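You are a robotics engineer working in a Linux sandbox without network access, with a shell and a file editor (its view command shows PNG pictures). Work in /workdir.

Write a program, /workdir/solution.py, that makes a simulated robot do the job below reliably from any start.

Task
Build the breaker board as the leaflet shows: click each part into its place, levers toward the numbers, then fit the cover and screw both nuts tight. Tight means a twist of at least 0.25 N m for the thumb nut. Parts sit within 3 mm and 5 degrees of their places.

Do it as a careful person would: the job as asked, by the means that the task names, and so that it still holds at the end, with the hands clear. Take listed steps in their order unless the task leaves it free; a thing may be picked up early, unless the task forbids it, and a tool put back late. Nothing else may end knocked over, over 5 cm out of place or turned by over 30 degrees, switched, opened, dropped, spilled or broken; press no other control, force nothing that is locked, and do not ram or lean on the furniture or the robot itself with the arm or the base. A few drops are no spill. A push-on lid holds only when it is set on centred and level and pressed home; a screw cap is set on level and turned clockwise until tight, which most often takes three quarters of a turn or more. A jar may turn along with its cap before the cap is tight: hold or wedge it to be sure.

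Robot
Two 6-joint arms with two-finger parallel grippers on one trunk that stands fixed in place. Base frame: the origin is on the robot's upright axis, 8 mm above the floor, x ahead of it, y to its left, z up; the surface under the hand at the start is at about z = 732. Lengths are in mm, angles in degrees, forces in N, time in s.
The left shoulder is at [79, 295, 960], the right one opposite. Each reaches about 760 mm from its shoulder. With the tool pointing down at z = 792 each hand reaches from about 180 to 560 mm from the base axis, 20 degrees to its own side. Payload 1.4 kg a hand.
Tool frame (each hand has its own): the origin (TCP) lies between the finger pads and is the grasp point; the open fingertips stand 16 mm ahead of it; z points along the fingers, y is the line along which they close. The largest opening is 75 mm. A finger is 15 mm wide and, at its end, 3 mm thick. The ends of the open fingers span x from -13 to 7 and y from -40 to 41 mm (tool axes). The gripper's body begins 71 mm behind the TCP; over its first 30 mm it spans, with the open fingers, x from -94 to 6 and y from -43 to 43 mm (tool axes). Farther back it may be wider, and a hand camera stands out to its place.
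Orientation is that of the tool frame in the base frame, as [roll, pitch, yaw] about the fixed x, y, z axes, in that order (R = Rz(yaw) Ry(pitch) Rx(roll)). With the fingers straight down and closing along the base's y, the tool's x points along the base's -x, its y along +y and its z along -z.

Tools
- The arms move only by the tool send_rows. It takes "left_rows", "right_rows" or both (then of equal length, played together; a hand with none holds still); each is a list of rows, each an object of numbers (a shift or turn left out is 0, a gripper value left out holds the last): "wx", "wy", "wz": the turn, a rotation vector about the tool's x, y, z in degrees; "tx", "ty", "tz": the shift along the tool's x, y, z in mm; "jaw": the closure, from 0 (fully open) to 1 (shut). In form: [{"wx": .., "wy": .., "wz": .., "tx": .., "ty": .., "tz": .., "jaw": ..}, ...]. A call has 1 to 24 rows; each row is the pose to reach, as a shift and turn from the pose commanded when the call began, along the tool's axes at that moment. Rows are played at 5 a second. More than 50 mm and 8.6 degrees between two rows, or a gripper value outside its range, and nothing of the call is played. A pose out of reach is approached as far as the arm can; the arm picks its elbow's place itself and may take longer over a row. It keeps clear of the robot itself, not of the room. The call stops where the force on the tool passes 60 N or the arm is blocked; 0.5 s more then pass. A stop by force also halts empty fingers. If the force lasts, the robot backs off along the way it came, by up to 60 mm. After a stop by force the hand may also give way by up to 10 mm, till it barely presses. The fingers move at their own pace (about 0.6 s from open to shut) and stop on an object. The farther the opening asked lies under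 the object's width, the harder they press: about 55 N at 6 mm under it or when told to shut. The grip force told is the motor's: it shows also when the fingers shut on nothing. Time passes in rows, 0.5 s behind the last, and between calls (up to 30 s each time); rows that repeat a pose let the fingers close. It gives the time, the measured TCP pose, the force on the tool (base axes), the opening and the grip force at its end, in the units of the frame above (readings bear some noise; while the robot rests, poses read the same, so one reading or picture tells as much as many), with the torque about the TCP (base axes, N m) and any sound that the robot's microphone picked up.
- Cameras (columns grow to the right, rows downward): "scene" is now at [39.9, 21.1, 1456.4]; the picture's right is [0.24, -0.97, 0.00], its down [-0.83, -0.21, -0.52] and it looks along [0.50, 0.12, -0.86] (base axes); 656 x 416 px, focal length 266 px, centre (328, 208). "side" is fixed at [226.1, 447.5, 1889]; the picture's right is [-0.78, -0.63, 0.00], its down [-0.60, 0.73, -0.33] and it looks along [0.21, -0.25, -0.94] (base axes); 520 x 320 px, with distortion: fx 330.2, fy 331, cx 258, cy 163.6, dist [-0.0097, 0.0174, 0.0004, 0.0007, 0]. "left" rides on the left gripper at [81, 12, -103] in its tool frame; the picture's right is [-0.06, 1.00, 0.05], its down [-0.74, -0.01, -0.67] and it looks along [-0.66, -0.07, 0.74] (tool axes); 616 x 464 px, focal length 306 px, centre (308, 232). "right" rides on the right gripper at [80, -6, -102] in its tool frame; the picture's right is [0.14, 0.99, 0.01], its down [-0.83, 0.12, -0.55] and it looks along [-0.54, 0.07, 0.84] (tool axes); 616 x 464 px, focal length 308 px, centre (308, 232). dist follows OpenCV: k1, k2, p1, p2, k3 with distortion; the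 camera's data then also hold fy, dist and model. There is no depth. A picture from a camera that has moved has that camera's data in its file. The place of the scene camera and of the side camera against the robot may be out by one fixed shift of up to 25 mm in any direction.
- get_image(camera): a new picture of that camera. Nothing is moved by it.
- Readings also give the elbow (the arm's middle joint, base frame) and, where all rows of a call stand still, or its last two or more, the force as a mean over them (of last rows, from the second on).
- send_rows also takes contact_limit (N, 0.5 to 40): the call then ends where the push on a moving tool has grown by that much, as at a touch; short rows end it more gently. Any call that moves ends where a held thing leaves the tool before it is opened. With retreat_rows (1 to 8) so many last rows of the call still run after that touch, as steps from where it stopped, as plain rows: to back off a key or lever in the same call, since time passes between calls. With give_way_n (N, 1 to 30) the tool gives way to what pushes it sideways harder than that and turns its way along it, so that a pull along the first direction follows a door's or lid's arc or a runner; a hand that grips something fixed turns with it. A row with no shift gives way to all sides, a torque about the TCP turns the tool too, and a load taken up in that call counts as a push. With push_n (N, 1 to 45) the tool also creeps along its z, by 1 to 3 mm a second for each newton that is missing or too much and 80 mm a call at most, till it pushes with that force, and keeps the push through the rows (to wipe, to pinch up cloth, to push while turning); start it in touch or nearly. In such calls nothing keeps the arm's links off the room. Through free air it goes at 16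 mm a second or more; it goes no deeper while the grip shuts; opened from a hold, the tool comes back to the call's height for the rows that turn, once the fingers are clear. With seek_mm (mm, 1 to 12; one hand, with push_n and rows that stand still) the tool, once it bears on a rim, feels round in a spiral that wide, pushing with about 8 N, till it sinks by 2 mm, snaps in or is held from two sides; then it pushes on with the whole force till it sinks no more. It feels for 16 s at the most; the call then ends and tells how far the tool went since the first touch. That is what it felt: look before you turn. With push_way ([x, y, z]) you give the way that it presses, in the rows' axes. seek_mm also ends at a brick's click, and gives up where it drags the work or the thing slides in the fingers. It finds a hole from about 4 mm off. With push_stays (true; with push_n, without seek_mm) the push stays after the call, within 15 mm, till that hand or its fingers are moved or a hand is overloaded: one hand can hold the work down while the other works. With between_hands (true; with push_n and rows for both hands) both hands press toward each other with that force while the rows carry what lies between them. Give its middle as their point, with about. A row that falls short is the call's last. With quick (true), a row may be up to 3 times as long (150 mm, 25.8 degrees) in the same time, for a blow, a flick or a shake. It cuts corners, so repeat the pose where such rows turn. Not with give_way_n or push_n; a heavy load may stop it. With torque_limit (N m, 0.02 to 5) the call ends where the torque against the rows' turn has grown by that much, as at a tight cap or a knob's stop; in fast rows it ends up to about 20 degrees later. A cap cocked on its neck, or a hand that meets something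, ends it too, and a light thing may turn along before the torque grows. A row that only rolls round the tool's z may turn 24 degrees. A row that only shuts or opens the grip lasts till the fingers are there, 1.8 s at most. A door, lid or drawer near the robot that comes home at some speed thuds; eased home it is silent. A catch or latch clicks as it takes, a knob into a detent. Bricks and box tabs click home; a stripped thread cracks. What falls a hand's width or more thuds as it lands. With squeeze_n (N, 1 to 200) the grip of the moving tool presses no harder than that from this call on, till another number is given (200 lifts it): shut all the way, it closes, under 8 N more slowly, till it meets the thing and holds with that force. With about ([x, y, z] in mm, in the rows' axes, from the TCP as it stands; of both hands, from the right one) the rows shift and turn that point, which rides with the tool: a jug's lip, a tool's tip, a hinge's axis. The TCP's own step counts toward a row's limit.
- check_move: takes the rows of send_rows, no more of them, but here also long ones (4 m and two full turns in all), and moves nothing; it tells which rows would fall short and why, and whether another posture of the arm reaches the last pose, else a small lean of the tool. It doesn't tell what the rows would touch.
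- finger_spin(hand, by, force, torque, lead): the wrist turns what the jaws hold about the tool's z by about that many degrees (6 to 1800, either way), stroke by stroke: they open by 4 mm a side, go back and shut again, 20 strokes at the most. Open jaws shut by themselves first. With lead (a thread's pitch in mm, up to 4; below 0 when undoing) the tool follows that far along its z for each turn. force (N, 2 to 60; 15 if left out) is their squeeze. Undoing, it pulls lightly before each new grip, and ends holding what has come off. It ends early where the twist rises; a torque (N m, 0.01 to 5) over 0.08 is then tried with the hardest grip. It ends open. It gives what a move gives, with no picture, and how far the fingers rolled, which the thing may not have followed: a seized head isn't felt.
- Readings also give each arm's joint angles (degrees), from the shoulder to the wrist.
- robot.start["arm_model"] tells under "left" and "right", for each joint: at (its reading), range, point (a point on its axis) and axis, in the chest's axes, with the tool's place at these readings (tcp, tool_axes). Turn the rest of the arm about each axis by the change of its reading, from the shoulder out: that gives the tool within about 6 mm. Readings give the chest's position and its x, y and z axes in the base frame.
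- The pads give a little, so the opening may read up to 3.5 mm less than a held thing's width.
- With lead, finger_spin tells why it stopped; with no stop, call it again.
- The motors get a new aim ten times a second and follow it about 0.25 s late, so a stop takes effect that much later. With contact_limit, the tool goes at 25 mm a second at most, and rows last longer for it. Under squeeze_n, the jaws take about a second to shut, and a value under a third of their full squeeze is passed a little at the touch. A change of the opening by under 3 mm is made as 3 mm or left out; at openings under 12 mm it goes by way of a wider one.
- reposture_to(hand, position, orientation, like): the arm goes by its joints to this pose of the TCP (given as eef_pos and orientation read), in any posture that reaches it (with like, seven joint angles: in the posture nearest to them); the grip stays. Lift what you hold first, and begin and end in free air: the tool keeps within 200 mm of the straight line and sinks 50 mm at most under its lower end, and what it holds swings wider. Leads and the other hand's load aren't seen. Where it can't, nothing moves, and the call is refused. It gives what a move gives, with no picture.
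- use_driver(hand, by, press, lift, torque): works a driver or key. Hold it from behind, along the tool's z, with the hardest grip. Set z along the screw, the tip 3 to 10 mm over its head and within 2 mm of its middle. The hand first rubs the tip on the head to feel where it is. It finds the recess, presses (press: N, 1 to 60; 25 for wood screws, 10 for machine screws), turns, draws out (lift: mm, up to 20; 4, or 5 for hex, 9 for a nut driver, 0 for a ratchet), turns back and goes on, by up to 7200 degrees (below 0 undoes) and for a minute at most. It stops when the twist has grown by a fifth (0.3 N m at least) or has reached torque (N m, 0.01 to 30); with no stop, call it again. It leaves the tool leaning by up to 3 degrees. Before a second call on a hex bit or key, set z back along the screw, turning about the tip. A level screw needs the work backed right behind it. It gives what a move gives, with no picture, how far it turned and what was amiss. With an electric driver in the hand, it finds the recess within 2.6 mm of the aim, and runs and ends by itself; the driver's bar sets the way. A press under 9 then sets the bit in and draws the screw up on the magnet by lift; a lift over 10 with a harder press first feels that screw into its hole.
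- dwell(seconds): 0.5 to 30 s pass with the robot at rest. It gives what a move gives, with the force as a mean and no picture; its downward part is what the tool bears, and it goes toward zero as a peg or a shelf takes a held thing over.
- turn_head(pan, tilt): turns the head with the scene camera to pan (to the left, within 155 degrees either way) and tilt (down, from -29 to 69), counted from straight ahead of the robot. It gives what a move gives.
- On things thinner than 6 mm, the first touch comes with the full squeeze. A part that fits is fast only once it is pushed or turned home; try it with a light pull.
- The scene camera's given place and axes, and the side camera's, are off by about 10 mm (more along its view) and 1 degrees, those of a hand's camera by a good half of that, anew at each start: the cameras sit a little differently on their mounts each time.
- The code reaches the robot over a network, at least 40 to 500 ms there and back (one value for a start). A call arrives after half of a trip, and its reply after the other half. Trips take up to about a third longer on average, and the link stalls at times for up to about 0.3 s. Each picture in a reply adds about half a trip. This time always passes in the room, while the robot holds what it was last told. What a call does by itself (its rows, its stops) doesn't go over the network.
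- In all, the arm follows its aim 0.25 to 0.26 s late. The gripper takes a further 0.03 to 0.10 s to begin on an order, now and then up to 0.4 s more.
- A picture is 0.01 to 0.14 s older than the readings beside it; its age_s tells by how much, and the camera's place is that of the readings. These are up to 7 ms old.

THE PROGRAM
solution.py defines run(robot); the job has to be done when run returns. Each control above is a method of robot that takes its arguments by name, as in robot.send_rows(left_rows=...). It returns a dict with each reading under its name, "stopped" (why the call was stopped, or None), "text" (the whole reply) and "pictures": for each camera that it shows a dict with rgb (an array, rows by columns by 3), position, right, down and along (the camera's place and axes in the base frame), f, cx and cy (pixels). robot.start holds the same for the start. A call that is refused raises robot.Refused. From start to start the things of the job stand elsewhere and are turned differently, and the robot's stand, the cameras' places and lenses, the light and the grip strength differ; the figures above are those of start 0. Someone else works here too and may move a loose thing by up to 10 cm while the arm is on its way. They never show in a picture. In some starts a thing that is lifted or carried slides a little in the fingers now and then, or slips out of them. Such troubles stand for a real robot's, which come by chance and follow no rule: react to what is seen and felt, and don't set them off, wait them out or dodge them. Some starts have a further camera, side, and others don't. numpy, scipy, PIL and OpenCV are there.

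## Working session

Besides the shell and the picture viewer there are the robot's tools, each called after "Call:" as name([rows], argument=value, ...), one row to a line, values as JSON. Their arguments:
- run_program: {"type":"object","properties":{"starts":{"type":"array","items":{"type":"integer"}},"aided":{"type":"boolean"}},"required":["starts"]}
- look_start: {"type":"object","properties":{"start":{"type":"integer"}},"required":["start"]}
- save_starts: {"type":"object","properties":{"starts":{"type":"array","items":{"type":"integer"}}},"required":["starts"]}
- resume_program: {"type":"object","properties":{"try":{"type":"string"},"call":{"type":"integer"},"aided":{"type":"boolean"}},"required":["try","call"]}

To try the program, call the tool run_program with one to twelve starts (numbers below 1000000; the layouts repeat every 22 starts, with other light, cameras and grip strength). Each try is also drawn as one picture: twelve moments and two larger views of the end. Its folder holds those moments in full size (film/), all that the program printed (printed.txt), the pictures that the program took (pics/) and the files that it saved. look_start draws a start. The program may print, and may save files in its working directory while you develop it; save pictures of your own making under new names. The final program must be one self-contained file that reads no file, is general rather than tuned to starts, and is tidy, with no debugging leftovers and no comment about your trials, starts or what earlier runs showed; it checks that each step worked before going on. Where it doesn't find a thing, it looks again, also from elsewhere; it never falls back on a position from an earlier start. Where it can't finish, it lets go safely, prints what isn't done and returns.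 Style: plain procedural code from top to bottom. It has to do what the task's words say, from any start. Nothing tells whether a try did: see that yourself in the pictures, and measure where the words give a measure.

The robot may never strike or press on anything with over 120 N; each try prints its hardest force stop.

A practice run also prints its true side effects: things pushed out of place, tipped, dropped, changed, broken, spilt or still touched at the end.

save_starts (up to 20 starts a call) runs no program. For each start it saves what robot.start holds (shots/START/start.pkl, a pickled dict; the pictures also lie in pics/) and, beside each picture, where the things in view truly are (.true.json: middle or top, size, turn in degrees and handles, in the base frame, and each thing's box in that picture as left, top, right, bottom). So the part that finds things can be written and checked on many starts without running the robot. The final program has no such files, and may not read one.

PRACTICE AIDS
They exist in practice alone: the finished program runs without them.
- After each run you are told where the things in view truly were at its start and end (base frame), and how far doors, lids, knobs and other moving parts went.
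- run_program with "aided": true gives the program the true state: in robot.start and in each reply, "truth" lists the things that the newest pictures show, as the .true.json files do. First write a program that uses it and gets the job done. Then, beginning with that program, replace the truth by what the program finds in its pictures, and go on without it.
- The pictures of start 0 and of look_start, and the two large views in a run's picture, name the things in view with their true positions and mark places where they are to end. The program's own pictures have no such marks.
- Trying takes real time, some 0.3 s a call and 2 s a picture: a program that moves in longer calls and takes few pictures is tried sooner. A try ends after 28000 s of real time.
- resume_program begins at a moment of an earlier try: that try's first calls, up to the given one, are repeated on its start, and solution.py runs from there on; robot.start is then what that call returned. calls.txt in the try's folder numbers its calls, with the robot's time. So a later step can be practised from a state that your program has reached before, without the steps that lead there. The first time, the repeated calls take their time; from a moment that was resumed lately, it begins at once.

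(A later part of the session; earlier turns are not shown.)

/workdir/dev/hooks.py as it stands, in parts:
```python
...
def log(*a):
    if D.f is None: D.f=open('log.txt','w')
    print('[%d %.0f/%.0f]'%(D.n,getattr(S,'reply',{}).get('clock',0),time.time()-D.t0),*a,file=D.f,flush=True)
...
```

Call:
run_program(starts=[0,2], aided=true)

```text
start 0: the program ran to its end; ended at 449 s after 268 calls; force stops 0; side effects: none; picture: runs/025_start0/film.png
truly, at the start (base frame, mm): breaker board back plate middle [649.0, 169.0, 768.0], turned -113.0 degrees; breaker board cover middle [671.0, 523.0, 767.0], turned -78.0 degrees; main switch middle [309.0, 524.0, 751.0], turned 109.0 degrees; earth leakage unit middle [390.0, -365.0, 751.0], turned -120.0 degrees; surge arrester middle [449.0, 470.0, 769.0], turned 79.0 degrees; stove circuit breaker middle [519.0, -126.0, 769.0], turned -123.0 degrees; geyser circuit breaker middle [685.0, -30.0, 769.0], turned -68.0 degrees; plug circuit breaker middle [476.0, -285.0, 769.0], turned -104.0 degrees; plug circuit breaker middle [493.0, -17.0, 769.0], turned 44.0 degrees; light circuit breaker middle [512.0, 394.0, 769.0], turned -76.0 degrees; light circuit breaker middle [733.0, -229.0, 769.0], turned -55.0 degrees; blanking module middle [375.0, 338.0, 741.0], turned 19.0 degrees; neutral bar middle [518.0, 301.0, 738.0], turned -141.0 degrees; earth bar middle [513.0, -215.0, 738.0], turned 7.0 degrees; thumb nut middle [748.0, -63.0, 739.0], turned -169.0 degrees; thumb nut middle [465.0, 230.0, 739.0], turned -37.0 degrees
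truly, at the end (base frame, mm): breaker board back plate middle [377.0, 20.0, 768.0], turned -87.0 degrees; breaker board cover middle [671.0, 523.0, 767.0], turned -78.0 degrees; main switch middle [309.0, 524.0, 751.0], turned 109.0 degrees; earth leakage unit middle [390.0, -365.0, 751.0], turned -120.0 degrees; surge arrester middle [449.0, 470.0, 769.0], turned 79.0 degrees; stove circuit breaker middle [585.0, -163.0, 769.0], turned -150.0 degrees; geyser circuit breaker middle [685.0, -30.0, 769.0], turned -68.0 degrees; plug circuit breaker middle [476.0, -285.0, 769.0], turned -104.0 degrees; plug circuit breaker middle [411.0, -240.0, 769.0], turned -64.0 degrees; light circuit breaker middle [512.0, 394.0, 769.0], turned -76.0 degrees; light circuit breaker middle [733.0, -229.0, 769.0], turned -55.0 degrees; blanking module middle [375.0, 338.0, 741.0], turned 19.0 degrees; neutral bar middle [424.0, 84.0, 752.0], turned 93.0 degrees; earth bar middle [513.0, -215.0, 738.0], turned 7.0 degrees; thumb nut middle [748.0, -63.0, 739.0], turned -169.0 degrees; thumb nut middle [304.0, 255.0, 739.0], turned -107.0 degrees
CRASH

start 2: the program ran to its end; ended at 3341 s after 1972 calls; force stops 0; side effects: none; picture: runs/025_start2/film.png
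truly, at the start (base frame, mm): breaker board back plate middle [581.0, 138.0, 783.0], turned -92.0 degrees; breaker board cover middle [724.0, 528.0, 782.0], turned -175.0 degrees; main switch middle [292.0, 555.0, 766.0], turned -34.0 degrees; earth leakage unit middle [383.0, -256.0, 766.0], turned 77.0 degrees; surge arrester middle [504.0, 345.0, 784.0], turned -69.0 degrees; stove circuit breaker middle [472.0, -367.0, 784.0], turned -78.0 degrees; geyser circuit breaker middle [586.0, -225.0, 784.0], turned 78.0 degrees; plug circuit breaker middle [504.0, -185.0, 784.0], turned 104.0 degrees; plug circuit breaker middle [597.0, -108.0, 784.0], turned -90.0 degrees; light circuit breaker middle [707.0, -219.0, 784.0], turned 94.0 degrees; light circuit breaker middle [443.0, 489.0, 784.0], turned 94.0 degrees; blanking module middle [387.0, 310.0, 756.0], turned -48.0 degrees; neutral bar middle [334.0, -25.0, 753.0], turned -127.0 degrees; earth bar middle [390.0, 108.0, 753.0], turned -103.0 degrees; thumb nut middle [500.0, -40.0, 755.0], turned -152.0 degrees; thumb nut middle [339.0, 158.0, 755.0], turned -77.0 degrees
truly, at the end (base frame, mm): breaker board back plate middle [375.0, 12.0, 783.0], turned -94.0 degrees; breaker board cover middle [374.0, 11.0, 788.0], turned -94.0 degrees; main switch middle [370.0, 115.0, 792.0], turned -94.0 degrees; earth leakage unit middle [367.0, 74.0, 792.0], turned -94.0 degrees; surge arrester middle [365.0, 44.0, 792.0], turned -94.0 degrees; stove circuit breaker middle [363.0, 23.0, 792.0], turned -94.0 degrees; geyser circuit breaker middle [362.0, 3.0, 792.0], turned -94.0 degrees; plug circuit breaker middle [360.0, -18.0, 792.0], turned -94.0 degrees; plug circuit breaker middle [359.0, -38.0, 792.0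], turned -94.0 degrees; light circuit breaker middle [356.0, -79.0, 792.0], turned -94.0 degrees; light circuit breaker middle [358.0, -58.0, 792.0], turned -95.0 degrees; blanking module middle [355.0, -99.0, 788.0], turned 86.0 degrees; neutral bar middle [430.0, 70.0, 768.0], turned -94.0 degrees; earth bar middle [422.0, -53.0, 768.0], turned 86.0 degrees; thumb nut middle [353.0, -126.0, 812.0], turned 49.0 degrees; thumb nut middle [372.0, 152.0, 812.0], turned 126.0 degrees
```

```bash
cd /workdir; cat > dev/sm.py <<'E'
import sys,glob,re
# compact story of a run
for d in sorted(glob.glob('/workdir/runs/%s*'%sys.argv[1])):
    out=[];t=''
    L=open(d+'/log.txt').read().split('\n')
    for l in L:
        m=re.match(r'\[(\d+) (\d+)/(\d+)\]\s+(\S+)(.*)',l)
        if not m:
            if re.match(r'\w+(Error|Exception)',l): out.append(l[:150])
            continue
        n,k,r=m[1],m[4],m[5].strip();t=m[2]+'/'+m[3]
        if k=='TRUTH': out.append('%ss '%m[2]+r[:r.rfind('[array')])
        elif k=='PLAN': out.append('%s@%s'%(r.split(' q[')[0],n))
        elif k=='ABOVE' and r[0]!='0': out.append('a'+r[0])
        elif k=='SETBACK': out.append('<<%s @%s>>'%(r,n))
        elif k=='CUT': out.append('CUT(%s)'%r[:70]) if 'torque' not in r and 'twist' not in r else out.append('tq')
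        elif k=='TIGHT': out.append('T:'+' '.join(r.split()[:2]))
        elif k=='SEATED': out.append('ok')
    print('==',d[14:],t,' '.join(out))
E
python3 dev/sm.py 025
```

```text
== 025_start0 449/446 106s err 27.0 max 37.8 scale 1.018/1.023 z 733.3/732 ['cover 38mm 2deg', 'light breaker 30mm 2deg', 'nut 31mm 0deg']  nut>l22:8@48 plur>r38:12@72 stob>r37:14@97 neul>l23:24@123 <<the neutral bar isn't where it was @128>> neul>l7:22@138 neul!l15:11@198 ok IndexError: index 836 is out of bounds for axis 1 with size 836
== 025_start2 3320/3958 <<can't find the light breaker @50>> 196s err 10.2 max 11.7 scale 1.024/1.023 z 740.6/747 []  nut>l0:8@78 <<the nut isn't where it was @80>> nut>l0:8@90 earb>l0:17@117 neul>r15:20@146 nut>l38:12@170 <<the nut can't be made out in the fingers @188>> neul!r23:9@238 ok earb!l37:9@302 ok maiw>l8:18@358 maiw>l45:10@385 maiw!l0:0@412 a1 a2 a3 a4 a5 a6 <<the main switch won't go into its place @529>> maiw!l0:1@547 a1 a2 a3 a4 a5 a6 <<the main switch won't go into its place @677>> maiw!l0:1@696 a1 a2 a3 a4 a5 ok earl>r8:21@805 earl>r37:13@834 earl!r23:2@861 a1 ok sura!l15:3@931 a1 a2 a3 a4 a5 a6 <<the surge arrester won't go into its place @1065>> sura!l0:3@1083 <<the surge arrester can't be made out in the fingers @1101>> sura!l15:4@1118 ok stob!r7:6@1160 ok gey >r37:11@1197 gey !r15:2@1222 ok plur!r15:4@1263 ok plur>r45:11@1305 plur!r15:2@1331 ok ligb!l23:3@1368 <<the light breaker can't be made out in the fingers @1393>> ligb!l23:5@1410 ok ligb>r60:13@1450 ligb!r8:2@1480 ok blan>l23:16@1517 blan!l22:4@1542 a1 a2 a3 ok cov>l53:22@1621 cov!l7:8@1642 ok nut!l0:6@1690 tq T:True 36 nut!l22:15@1817 tq T:True 36
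```

View /workdir/runs/025_start2/film.png

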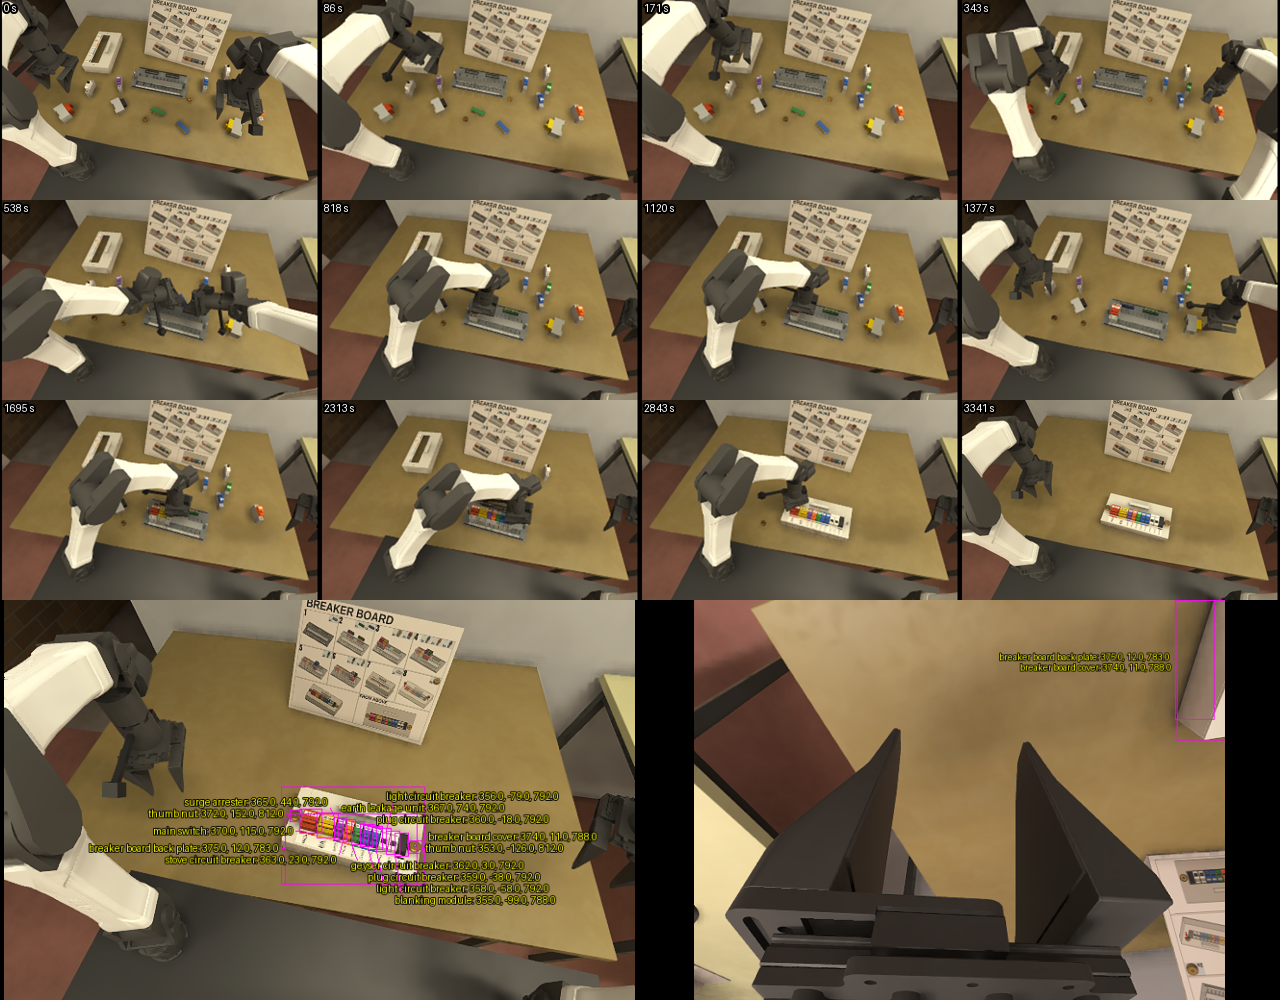

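```bash
cd /workdir; tail -22 runs/025_start0/log.txt | grep -v '\^' | cut -c1-150; grep -e ABOVE -e DOWN -e SEATED -e PUSHED runs/025_start2/log.txt | cut -c1-125 | awk 'NR<=24'
```

```text
  File "solution.py", line 2194, in run
    build(undone)
  File "solution.py", line 2184, in build
    persist(advance, *undone[0])
  File "solution.py", line 2145, in persist
    if step(*arguments):
  File "solution.py", line 2126, in advance
    plan = min((plan_next(thing, seats) for thing in loose), key=lambda plan: plan.cost)
  File "solution.py", line 2126, in <genexpr>
    plan = min((plan_next(thing, seats) for thing in loose), key=lambda plan: plan.cost)
  File "solution.py", line 1526, in plan_next
    best, middle = plan_move(thing, goal_costs(thing, seats), direct), middle_of(thing)[:2]
  File "solution.py", line 1520, in goal_costs
    costs[:, giving] = (near + 0.5 * meeting + costs[::-1, None, taking]).min(2) + 2
IndexError: index 836 is out of bounds for axis 1 with size 836

[292 569/554]   ABOVE 0 [ 0.57  3.32 11.52  1.16  0.01 -0.01] [0.15 0.5  1.  ]
[294 571/557]   DOWN neutral bar left 0 0 [-0.15 -0.38  2.95  0.06  0.16 -0.07]
[296 573/561]   PUSHED [-0.1  -0.3  -0.73 -0.07  0.18 -0.03] [-4.2  0.3  7.2] False
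[299 577/566]   SEATED neutral bar left [ 0.27  0.33 -0.54  0.41 -0.03 -0.09]
[349 662/652]   ABOVE 0 [-2.86  2.39 11.51  0.09  0.09  0.02] [-0.36  0.35  1.  ]
[351 664/656]   DOWN earth bar right 0 0 [-0.1  -0.64  1.86 -0.87 -0.59  0.01]
[353 667/659]   PUSHED [-0.99 -0.29 -1.8  -0.61 -0.08  0.08] [4.5 3.3 8.6] heard: snap
[355 669/662]   SEATED earth bar right [-1.   -0.07 -1.08 -0.39 -0.2   0.14]
[440 816/805]   ABOVE 0 [ 2.56  4.05 16.03 -0.26 -0.23 -0.21] [0.37 0.48 1.  ]
[442 818/809]   DOWN main switch left 0 0 [ 1.54  2.23 11.45 -1.01  0.23 -0.22]
[454 833/827]   ABOVE 1 [ 2.93  4.58 16.51  0.38 -0.25 -0.33] [0.38 0.5  1.  ]
[456 836/830]   DOWN main switch left 1 0 [ 1.61  2.28 11.06 -0.39  0.17 -0.35]
[467 850/846]   ABOVE 2 [ 1.63  5.14 16.05  0.71 -0.02  0.1 ] [0.38 0.5  1.  ]
[469 852/850]   DOWN main switch left 2 0 [-0.56  1.55  7.94 -0.45  0.63  0.09]
[471 856/855]   DOWN main switch left 2 1 [-0.43 -3.03  8.05 -1.43  0.43  0.02]
[473 859/861]   DOWN main switch left 2 2 [ 0.48  4.42  7.98  0.18  0.41 -0.  ]
[482 870/875]   ABOVE 3 [ 2.3   4.92 16.3   0.68 -0.09  0.12] [0.38 0.5  1.  ]
[484 873/879]   DOWN main switch left 3 0 [ 0.31  1.82  8.84 -0.37  0.55  0.12]
[486 876/883]   DOWN main switch left 3 1 [-0.4  -2.63  9.06 -1.31  0.56  0.08]
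[488 880/888]   DOWN main switch left 3 2 [0.49 7.08 9.39 0.68 0.61 0.08]
[504 900/913]   ABOVE 4 [ 3.82  5.54 16.71  0.7  -0.37 -0.06] [0.38 0.5  1.  ]
[506 902/917]   DOWN main switch left 4 0 [ 2.21  3.06 11.04 -0.11  0.1  -0.05]
[516 914/931]   ABOVE 5 [ 1.08  5.02 17.48  0.77  0.18  0.03] [0.37 0.5  1.  ]
[518 917/935]   DOWN main switch left 5 0 [-0.98  1.57  9.86 -0.35  0.82  0.08]
```

```bash
cd /workdir && wc -l src/*
```

```text
   164 src/10_geometry.py
    76 src/20_shapes.py
    98 src/25_parts.py
   234 src/30_vision.py
   252 src/40_estimate.py
   183 src/45_finding.py
   154 src/50_motion.py
   428 src/60_planning.py
   228 src/70_handling.py
   145 src/75_fitting.py
   102 src/78_survey.py
    75 src/80_job.py
    48 src/90_begin.py
  2187 total
```

```bash
cd /workdir && cat src/10_geometry.py src/20_shapes.py src/25_parts.py
```

```text
"""Builds the breaker board: bars, modules, cover and thumb nuts, in the leaflet's order.

Lengths are in mm and angles in degrees. A pose is a 4 x 4 matrix; a twist is a small
change of a pose in its own axes (three shifts, three turns).
"""
from contextlib import suppress
from types import SimpleNamespace as Record

import cv2
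import numpy as np
from scipy.spatial.distance import cdist
from scipy.spatial.transform import Rotation

S = Record()
HANDS = ('left', 'right')
OTHER = {'left': 'right', 'right': 'left'}
SIDE = {'left': 1, 'right': -1}


# ---------------------------------------------------------------- poses

def turn(vector):
    return cv2.Rodrigues(np.radians(np.asarray(vector, float)))[0]


def pose(place=(0, 0, 0), axes=np.eye(3)):
    T = np.eye(4)
    T[:3, :3], T[:3, 3] = axes, place
    return T


def shift(x, y, z):
    return pose((x, y, z))


def rot(axis, angle):
    """Turn about x, y or z (0, 1, 2); an array of angles gives an array of poses."""
    angle = np.radians(angle)
    i, j = (axis + 1) % 3, (axis + 2) % 3
    T = np.zeros(np.shape(angle) + (4, 4))
    T[..., axis, axis] = T[..., 3, 3] = 1
    T[..., i, i] = T[..., j, j] = np.cos(angle)
    T[..., j, i] = np.sin(angle)
    T[..., i, j] = -T[..., j, i]
    return T


def inv(T):
    return np.linalg.inv(T)


def nudge(change):
    return pose(change[:3], turn(change[3:6]))


def twist(T):
    return np.r_[T[:3, 3], Rotation.from_matrix(T[:3, :3]).as_rotvec(degrees=True)]


def carry(T, points):
    return points @ np.swapaxes(T[..., :3, :3], -1, -2) + (T[..., None, :3, 3] if T.ndim > 2 else T[:3, 3])


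def adjoint(T):
    """Takes a twist in the frame T into the frame that T is given in."""
    A = np.zeros((6, 6))
    A[:3, :3] = A[3:, 3:] = T[:3, :3]
    A[:3, 3:] = np.radians(np.cross(T[:3, 3], T[:3, :3].T).T)
    return A


def between(A, B, part):
    return pose(A[:3, 3] + part * (B[:3, 3] - A[:3, 3]), A[:3, :3] @ turn(part * twist(inv(A) @ B)[3:]))


def size(v):
    return np.linalg.norm(v, axis=-1)


def unit(v):
    return v / (size(v)[..., None] + 1e-12)


def ramp(x, zero, one):
    return np.clip((x - zero) / (one - zero), 0, 1)


def wrap(angle):
    return (angle + 180) % 360 - 180


def bearing(v):
    return np.degrees(np.arctan2(v[..., 1], v[..., 0]))


def corners(low, high):
    return np.array([[x, y, z] for x in (low[0], high[0]) for y in (low[1], high[1]) for z in (low[2], high[2])], float)


# ---------------------------------------------------------------- arms

UPPER_ARM, FOREARM, WRIST, TOOL = 264.0, (245.0, 60.0), 74.0, (44.0, 0.0, 166.3)
FLANGE = rot(1, 90)
JOINT_AXES = (2, 1, 1, 1, 2, 0)
MASSES = ((1, 1.5, (0, 0, 132)), (2, 1.0, (122, 0, 55)), (3, 0.47, (50, 0, 50)), (4, 0.4, (0, 0, 0)), (5, 0.75, (70, 0, 0)))
SHOULDER = {hand: np.array([60.0, 300.0 * SIDE[hand], 960.0]) for hand in HANDS}


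def links(hand, q):
    """Frames of the six joints and of the tool; q is swing, shoulder, elbow, pitch, yaw, roll."""
    q = np.asarray(q, float)
    steps = ((SHOULDER[hand], 2), ((20, 0, 0), 1), ((0, 0, UPPER_ARM), 1),
             ((FOREARM[0], 0, FOREARM[1]), 1), ((WRIST, 0, 0), 2), ((0, 0, 0), 0))
    T, frames = np.eye(4), []
    for i, (place, axis) in enumerate(steps):
        T = T @ pose(place) @ rot(axis, q[..., i])
        frames.append(T)
    return frames + [T @ (FLANGE @ pose(TOOL))]


def forward(hand, q):
    return links(hand, q)[-1]


def inverse(hand, T):
    """Joint angles for tool poses; the arm is stretched where they are out of reach."""
    wrist = T[..., :3, 3] - T[..., :3, :3] @ np.array(TOOL) - SHOULDER[hand]
    swing = bearing(wrist)
    A = rot(2, -swing) @ T @ FLANGE.T
    pitch = np.arctan2(-A[..., 2, 0], A[..., 0, 0])
    x = size(wrist[..., :2]) - 20 - WRIST * np.cos(pitch)
    z = wrist[..., 2] + WRIST * np.sin(pitch)
    span, fore = np.hypot(x, z), np.hypot(*FOREARM)
    span = np.clip(span, 30, UPPER_ARM + fore - 0.01)
    shoulder = np.arctan2(x, z) - np.arccos((span ** 2 + UPPER_ARM ** 2 - fore ** 2) / (2 * span * UPPER_ARM))
    elbow = np.arccos((span ** 2 - UPPER_ARM ** 2 - fore ** 2) / (2 * UPPER_ARM * fore)) - np.arctan2(*FOREARM)
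    rest = [shoulder, elbow, pitch - shoulder - elbow, np.arcsin(np.clip(A[..., 1, 0], -1, 1)),
            np.arctan2(-A[..., 1, 2], A[..., 1, 1])]
    return np.stack([swing] + [np.degrees(angle) for angle in rest], -1)


def jacobian(hand, q):
    """The tool's twist for one degree of each joint."""
    frames = links(hand, q)
    back = inv(frames[-1])
    return np.stack([adjoint(back @ frames[i])[:, 3 + axis] for i, axis in enumerate(JOINT_AXES)], 1)


def weight_torques(hand, q):
    """About what the arm's own weight puts on each joint, in N m."""
    frames, torques = links(hand, q), np.zeros(6)
    for link, mass, centre in MASSES:
        place = carry(frames[link], np.array(centre))
        for i, axis in enumerate(JOINT_AXES[:link + 1]):
            lever = place - frames[i][:3, 3]
            torques[i] += 0.00981 * mass * (lever[0] * frames[i][1, axis] - lever[1] * frames[i][0, axis])
    return torques


def tool_down(place, heading=0.0, tilt=0.0):
    """A tool pose with the fingers down, then tilted toward the heading."""
    return pose(place) @ rot(2, heading) @ rot(1, 180 - tilt)


# ---------------------------------------------------------------- shapes

PAINTS = ('table', 'grey', 'white', 'slate', 'steel', 'black', 'brass', 'brass top', 'hole',
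          'red', 'orange', 'yellow', 'green', 'blue', 'purple')
ROUND = -1


def solid_edges(index, low, high, bevel, spacing):
    """Rows of: place, direction, the two faces' normals, rounding and solid, along each edge."""
    rows, axes = [], np.eye(3)
    flat = high[2] - low[2] < 0.3
    if bevel == ROUND:
        middle, radius = (low + high) / 2, (high[0] - low[0]) / 2
        for angle in np.linspace(0, 2 * np.pi, 24 if radius > 8 else 12 if radius > 3 else 6, endpoint=False):
            out = np.array([np.cos(angle), np.sin(angle), 0])
            for z, up in ((high[2], 1), (low[2], -1))[:1 if flat else 2]:
                rows.append(np.r_[middle[:2] + radius * out[:2], z, np.cross(axes[2], out), out, up * axes[2], 0, index])
        for z in np.arange(low[2] + 2, high[2] - 1, 2.5):
            for way in (1, -1):
                rows.append(np.r_[middle[:2], z, way * axes[2], np.zeros(6), radius, index])
        return rows
    for k in range(3):
        i, j = (k + 1) % 3, (k + 2) % 3
        length = high[k] - low[k] - (0, 2, 1)[k] * bevel
        count = 0 if length < 2.9 else int(np.ceil(min(length / spacing, 7.1 * np.sqrt(length) / spacing) - 0.013))
        for a, b in ((-1, -1), (-1, 1), (1, -1), (1, 1)):
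            if flat and (a * axes[i] + b * axes[j])[2] < 0:
                continue
            radius = bevel if k == 0 and b > 0 else 0
            for n in range(count):
                place = np.zeros(3)
                place[k] = low[k] + (k == 1) * bevel + length * (n + 0.5) / count
                place[i] = high[i] - radius if a > 0 else low[i] + radius
                place[j] = high[j] - radius if b > 0 else low[j] + radius
                rows.append(np.r_[place, axes[k], a * axes[i], b * axes[j], radius, index])
    return rows


def make_shape(solids, spacing=3.0):
    """A solid is (paint, x0, x1, y0, y1, z0, z1, r): a box whose top edges along x are rounded by r,
    or an upright cylinder where r is ROUND."""
    numbers = np.array([solid[1:] for solid in solids], float)
    ends = np.sort(numbers[:, :6].reshape(-1, 3, 2))
    low, high, bevel = ends[..., 0], ends[..., 1], numbers[:, 6]
    edges = np.array([row for i in range(len(solids)) for row in solid_edges(i, low[i], high[i], bevel[i], spacing)])
    hulls = [edges[(edges[:, 13] == i) & (edges[:, 12] == 0), :3] if bevel[i] == ROUND else corners(low[i], high[i])
             for i in range(len(solids))]
    least, most = np.minimum(low.min(0), 0), high.max(0)
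    return Record(low=low, high=high, round=np.flatnonzero(bevel == ROUND), edges=edges, hulls=hulls,
                  paint=np.array([PAINTS.index(solid[0]) for solid in solids]),
                  box=corners(least, most), middle=(least + most) / 2)


def cast(shape, eye, rays):
    """First hits of rays in the shape's frame: distance in ray lengths, solid (-1: none) and face."""
    rays = np.where(np.abs(rays) < 1e-9, 1e-9, rays)
    near, far = [], []
    for k in range(3):
        a = (shape.low[:, k] - eye[k]) / rays[:, k, None]
        b = (shape.high[:, k] - eye[k]) / rays[:, k, None]
        near.append(np.minimum(a, b))
        far.append(np.maximum(a, b))
    for i in shape.round:
        start = eye[:2] - (shape.low[i, :2] + shape.high[i, :2]) / 2
        a, b = (rays[:, :2] ** 2).sum(1), rays[:, :2] @ start
        root = b * b - a * (start @ start - (shape.high[i, 0] - shape.low[i, 0]) ** 2 / 4)
        root = np.sign(root) * np.sqrt(np.abs(root))
        near[0][:, i] = near[1][:, i] = (-b - root) / a
        far[0][:, i] = far[1][:, i] = (-b + root) / a
    enter = np.maximum(np.maximum(near[0], near[1]), near[2])
    enter[(enter > np.minimum(np.minimum(far[0], far[1]), far[2])) | (enter < 0)] = 1e6
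    solid, each = enter.argmin(1), np.arange(len(rays))
    distance = enter[each, solid]
    return distance, np.where(distance < 1e6, solid, -1), np.argmax([n[each, solid] for n in near], 0)


# ---------------------------------------------------------------- the kit, at its usual size

RAIL_Y, PLATE_TOP, STUD_X, SOCKET_X, SOCKET_Y, COVER_TOP = -12.0, 7.8, 136.0, 60.0, 50.0, 49.7
NOSE_TOP, BAR_TOP, STUD_TOP, NUT_TOP = 64.3, 27.9, 71.0, 15.0
NUT_WIDTH, THREAD, PITCH = 23.4, 6.0, 0.9
MODULES = {'main switch': ('red', 18.7), 'earth leakage unit': ('yellow', 18.7), 'surge arrester': ('purple', 8.8),
           'stove breaker': ('orange', 8.8), 'geyser breaker': ('green', 8.8), 'plug breaker': ('blue', 8.8),
           'light breaker': ('white', 8.8), 'blanking module': ('black', 8.8)}
BARS = {'neutral bar': 'blue', 'earth bar': 'green'}
STEPS = (('neutral bar', -SOCKET_X), ('earth bar', SOCKET_X), ('main switch', -100), ('earth leakage unit', -60),
         ('surge arrester', -30), ('stove breaker', -10), ('geyser breaker', 10), ('plug breaker', 30), ('plug breaker', 50),
         ('light breaker', 70), ('light breaker', 90), ('blanking module', 110), ('cover', 0), ('nut', -STUD_X), ('nut', STUD_X))


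def seats_of(kind, only=None):
    """The poses on the plate that count as the place of a kind of part."""
    y = 0 if kind == 'cover' else SOCKET_Y if kind in BARS else RAIL_Y
    step = 30 if kind == 'nut' else 180 if kind in BARS or kind == 'blanking module' else 360
    return [pose(np.multiply((x, y, PLATE_TOP + COVER_TOP * (kind == 'nut')), S.scale)) @ rot(2, angle)
            for name, x in STEPS if name == kind and only in (None, x) for angle in range(0, 360, step)]


def plate_solids():
    top = PLATE_TOP - 0.2
    solids = [('slate', -150, 150, -75, 75, 2, top, 0), ('white', -120.2, 120.2, -65.6, -54.4, top, top + 0.1, 0),
              ('steel', -126.2, 126.2, RAIL_Y - 17.4, RAIL_Y + 17.4, top, 15.2, 1.6)]
    for k in (-1, 1):
        solids += [('black', x - 0.5, x + 0.5, RAIL_Y + 22 * k, RAIL_Y + 38 * k, top, 18.7, 0)
                   for x in (-120, -80, *range(-40, 121, 20))]
        solids += [('black', -140, 140, 67.9 * k, 71.2 * k, top, 9.5, 0), ('black', -140, 140, 67.8 * k, 68.4 * k, 9.5, 13.4, 0)]
        solids += [('steel', k * STUD_X - r, k * STUD_X + r, RAIL_Y - r, RAIL_Y + r, low, high, ROUND)
                   for r, low, high in ((5.5, top, 54.6), (2.1, 54.6, STUD_TOP))]
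        x, y = k * SOCKET_X, SOCKET_Y
        for j in (-1, 1):
            for out, low, high in ((0, top, 11.1), (2.25, 11.1, 13.4)):
                solids += [('black', x - 35.5 - out, x + 35.5 + out, y + j * (6.45 + out), y + j * 9.3, low, high, 0),
                           ('black', x + j * (35.5 + out), x + j * 38.3, y - 9.3, y + 9.3, low, high, 0)]
    return solids


def module_solids(paint, w):
    solids = [('grey', -w, w, -40, 40, 6.2, 44, 0), ('grey', -w, w, -40, -18, 0, 6.2, 0), ('grey', -w, w, 18, 40, 0, 6.2, 0),
              (paint, -w - 0.15, w + 0.15, -22.5, 22.5, 44, NOSE_TOP, 3.4)]
    if paint != 'black':
        solids += [('black' if paint == 'white' else paint, 3.3 - w, w - 3.3, -13.8, -8.1, NOSE_TOP, 73, 1),
                   ('black', 2 - w, w - 2, -15, -3, NOSE_TOP, NOSE_TOP + 0.1, 0),
                   ('white', 0.5 - w, w - 0.5, 6.8, 15.3, NOSE_TOP, NOSE_TOP + 0.1, 0)]
    return solids


def cover_solids():
    top, under, near, far = COVER_TOP, COVER_TOP - 2.7, RAIL_Y - 23.6, RAIL_Y + 23.6
    solids = [('white', -150, 150, far, 75, under, top, 0), ('white', -150, 150, -75, near, under, top, 0),
              ('white', -44, 44, 30.5, 43.2, top, 68, 1.5)]
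    for k in (-1, 1):
        solids += [('white', 120.9 * k, 150 * k, near, far, under, top, 0), ('white', -150, 150, 72 * k, 75 * k, 0, under, 0),
                   ('white', 147 * k, 150 * k, -72, 72, 0, under, 0),
                   ('black', k * STUD_X - 3.7, k * STUD_X + 3.7, RAIL_Y - 3.7, RAIL_Y + 3.7, top, top + 0.1, ROUND)]
    for paint, first, last in (('red', 1, 2), ('yellow', 3, 4), ('purple', 5, 5), ('orange', 6, 6), ('green', 7, 7),
                               ('blue', 8, 8), ('blue', 9, 9), ('black', 12, 12)):
        solids.append((paint, 20 * first - 139.2, 20 * last - 120.8, -44.2, -40, top, top + 0.1, 0))
    return solids


def make_shapes():
    shapes = {kind: make_shape(module_solids(*look)) for kind, look in MODULES.items()}
    for kind, paint in BARS.items():
        shapes[kind] = make_shape([(paint, -35, 35, -5.7, 5.7, 0, 19.8, 0), ('brass', -32.1, 32.1, -3.6, 3.6, 19.8, BAR_TOP, 0)]
                                  + [('steel', x - 2.6, x + 2.6, -2.6, 2.6, 28.5, 28.6, ROUND) for x in range(-25, 26, 10)], 2.5)
    shapes['plate'], shapes['cover'] = make_shape(plate_solids(), 5.0), make_shape(cover_solids(), 4.0)
    shapes['nut'] = make_shape([(paint, -r, r, -r, r, low, high, ROUND) for paint, r, low, high in (
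        ('brass', 13.2, 0.4, 13.4), ('brass top', 11.6, 14.8, 14.9), ('hole', 3.3, 14.9, NUT_TOP))])
    return shapes


def finger_shape(gap):
    """The open fingers' outline as the hand's own camera sees it."""
    lines = (((7, 2.9, 16), (7, 7.7, -10.9), (0, 1, 0), 10), ((7, 7.7, -10.9), (7, 15.6, -30), (0, 1, 0), 14),
             ((7, 0.05, 16), (-5.8, 0.05, 16), (0, -1, 1), 4), ((-5.8, 0.05, 16), (-36.8, 1.35, -20), (0, -1, 0), 16),
             ((7, 0.05, 16), (7, 2.9, 16), (0, 0, 1), 3))
    rows = []
    for mirror in ([1, 1, 1], [1, -1, 1]):
        for a, b, out, count in lines:
            a, b = ((np.array(end) + [0, gap / 2, 0]) * mirror for end in (a, b))
            rows += [np.r_[a + (b - a) * (i + 1) / (count + 1), unit(b - a), 0, 0, 0, np.multiply(out, mirror), 0, 0]
                     for i in range(count)]
    return Record(edges=np.array(rows), low=None, paint=[PAINTS.index('black'), 0])


def gripper_hulls(gap):
    """Convex pieces that cover the fingers and the gripper's body."""
    tip = [(x, y, z) for z, back, thick in ((16, -6, 3), (-11, -30, 8)) for x in (back, 7) for y in (0, thick)]
    middle = [(x, y, z) for z, back, thick in ((-11, -30, 8), (-37, -64, 19)) for x in (back, 7) for y in (0, thick)]
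    root = [(x, y, z) for z, back, thick in ((-37, -64, 19), (-46, -96, 26), (-70, -96, 30)) for x in (back, 8) for y in (-1, thick)]
    return [(np.array(piece) + [0, gap / 2, 0]) * [1, k, 1] for piece in (tip, middle, root) for k in (-1, 1)] + [
        corners((-96, -50, -90), (9, 50, -53))]
```

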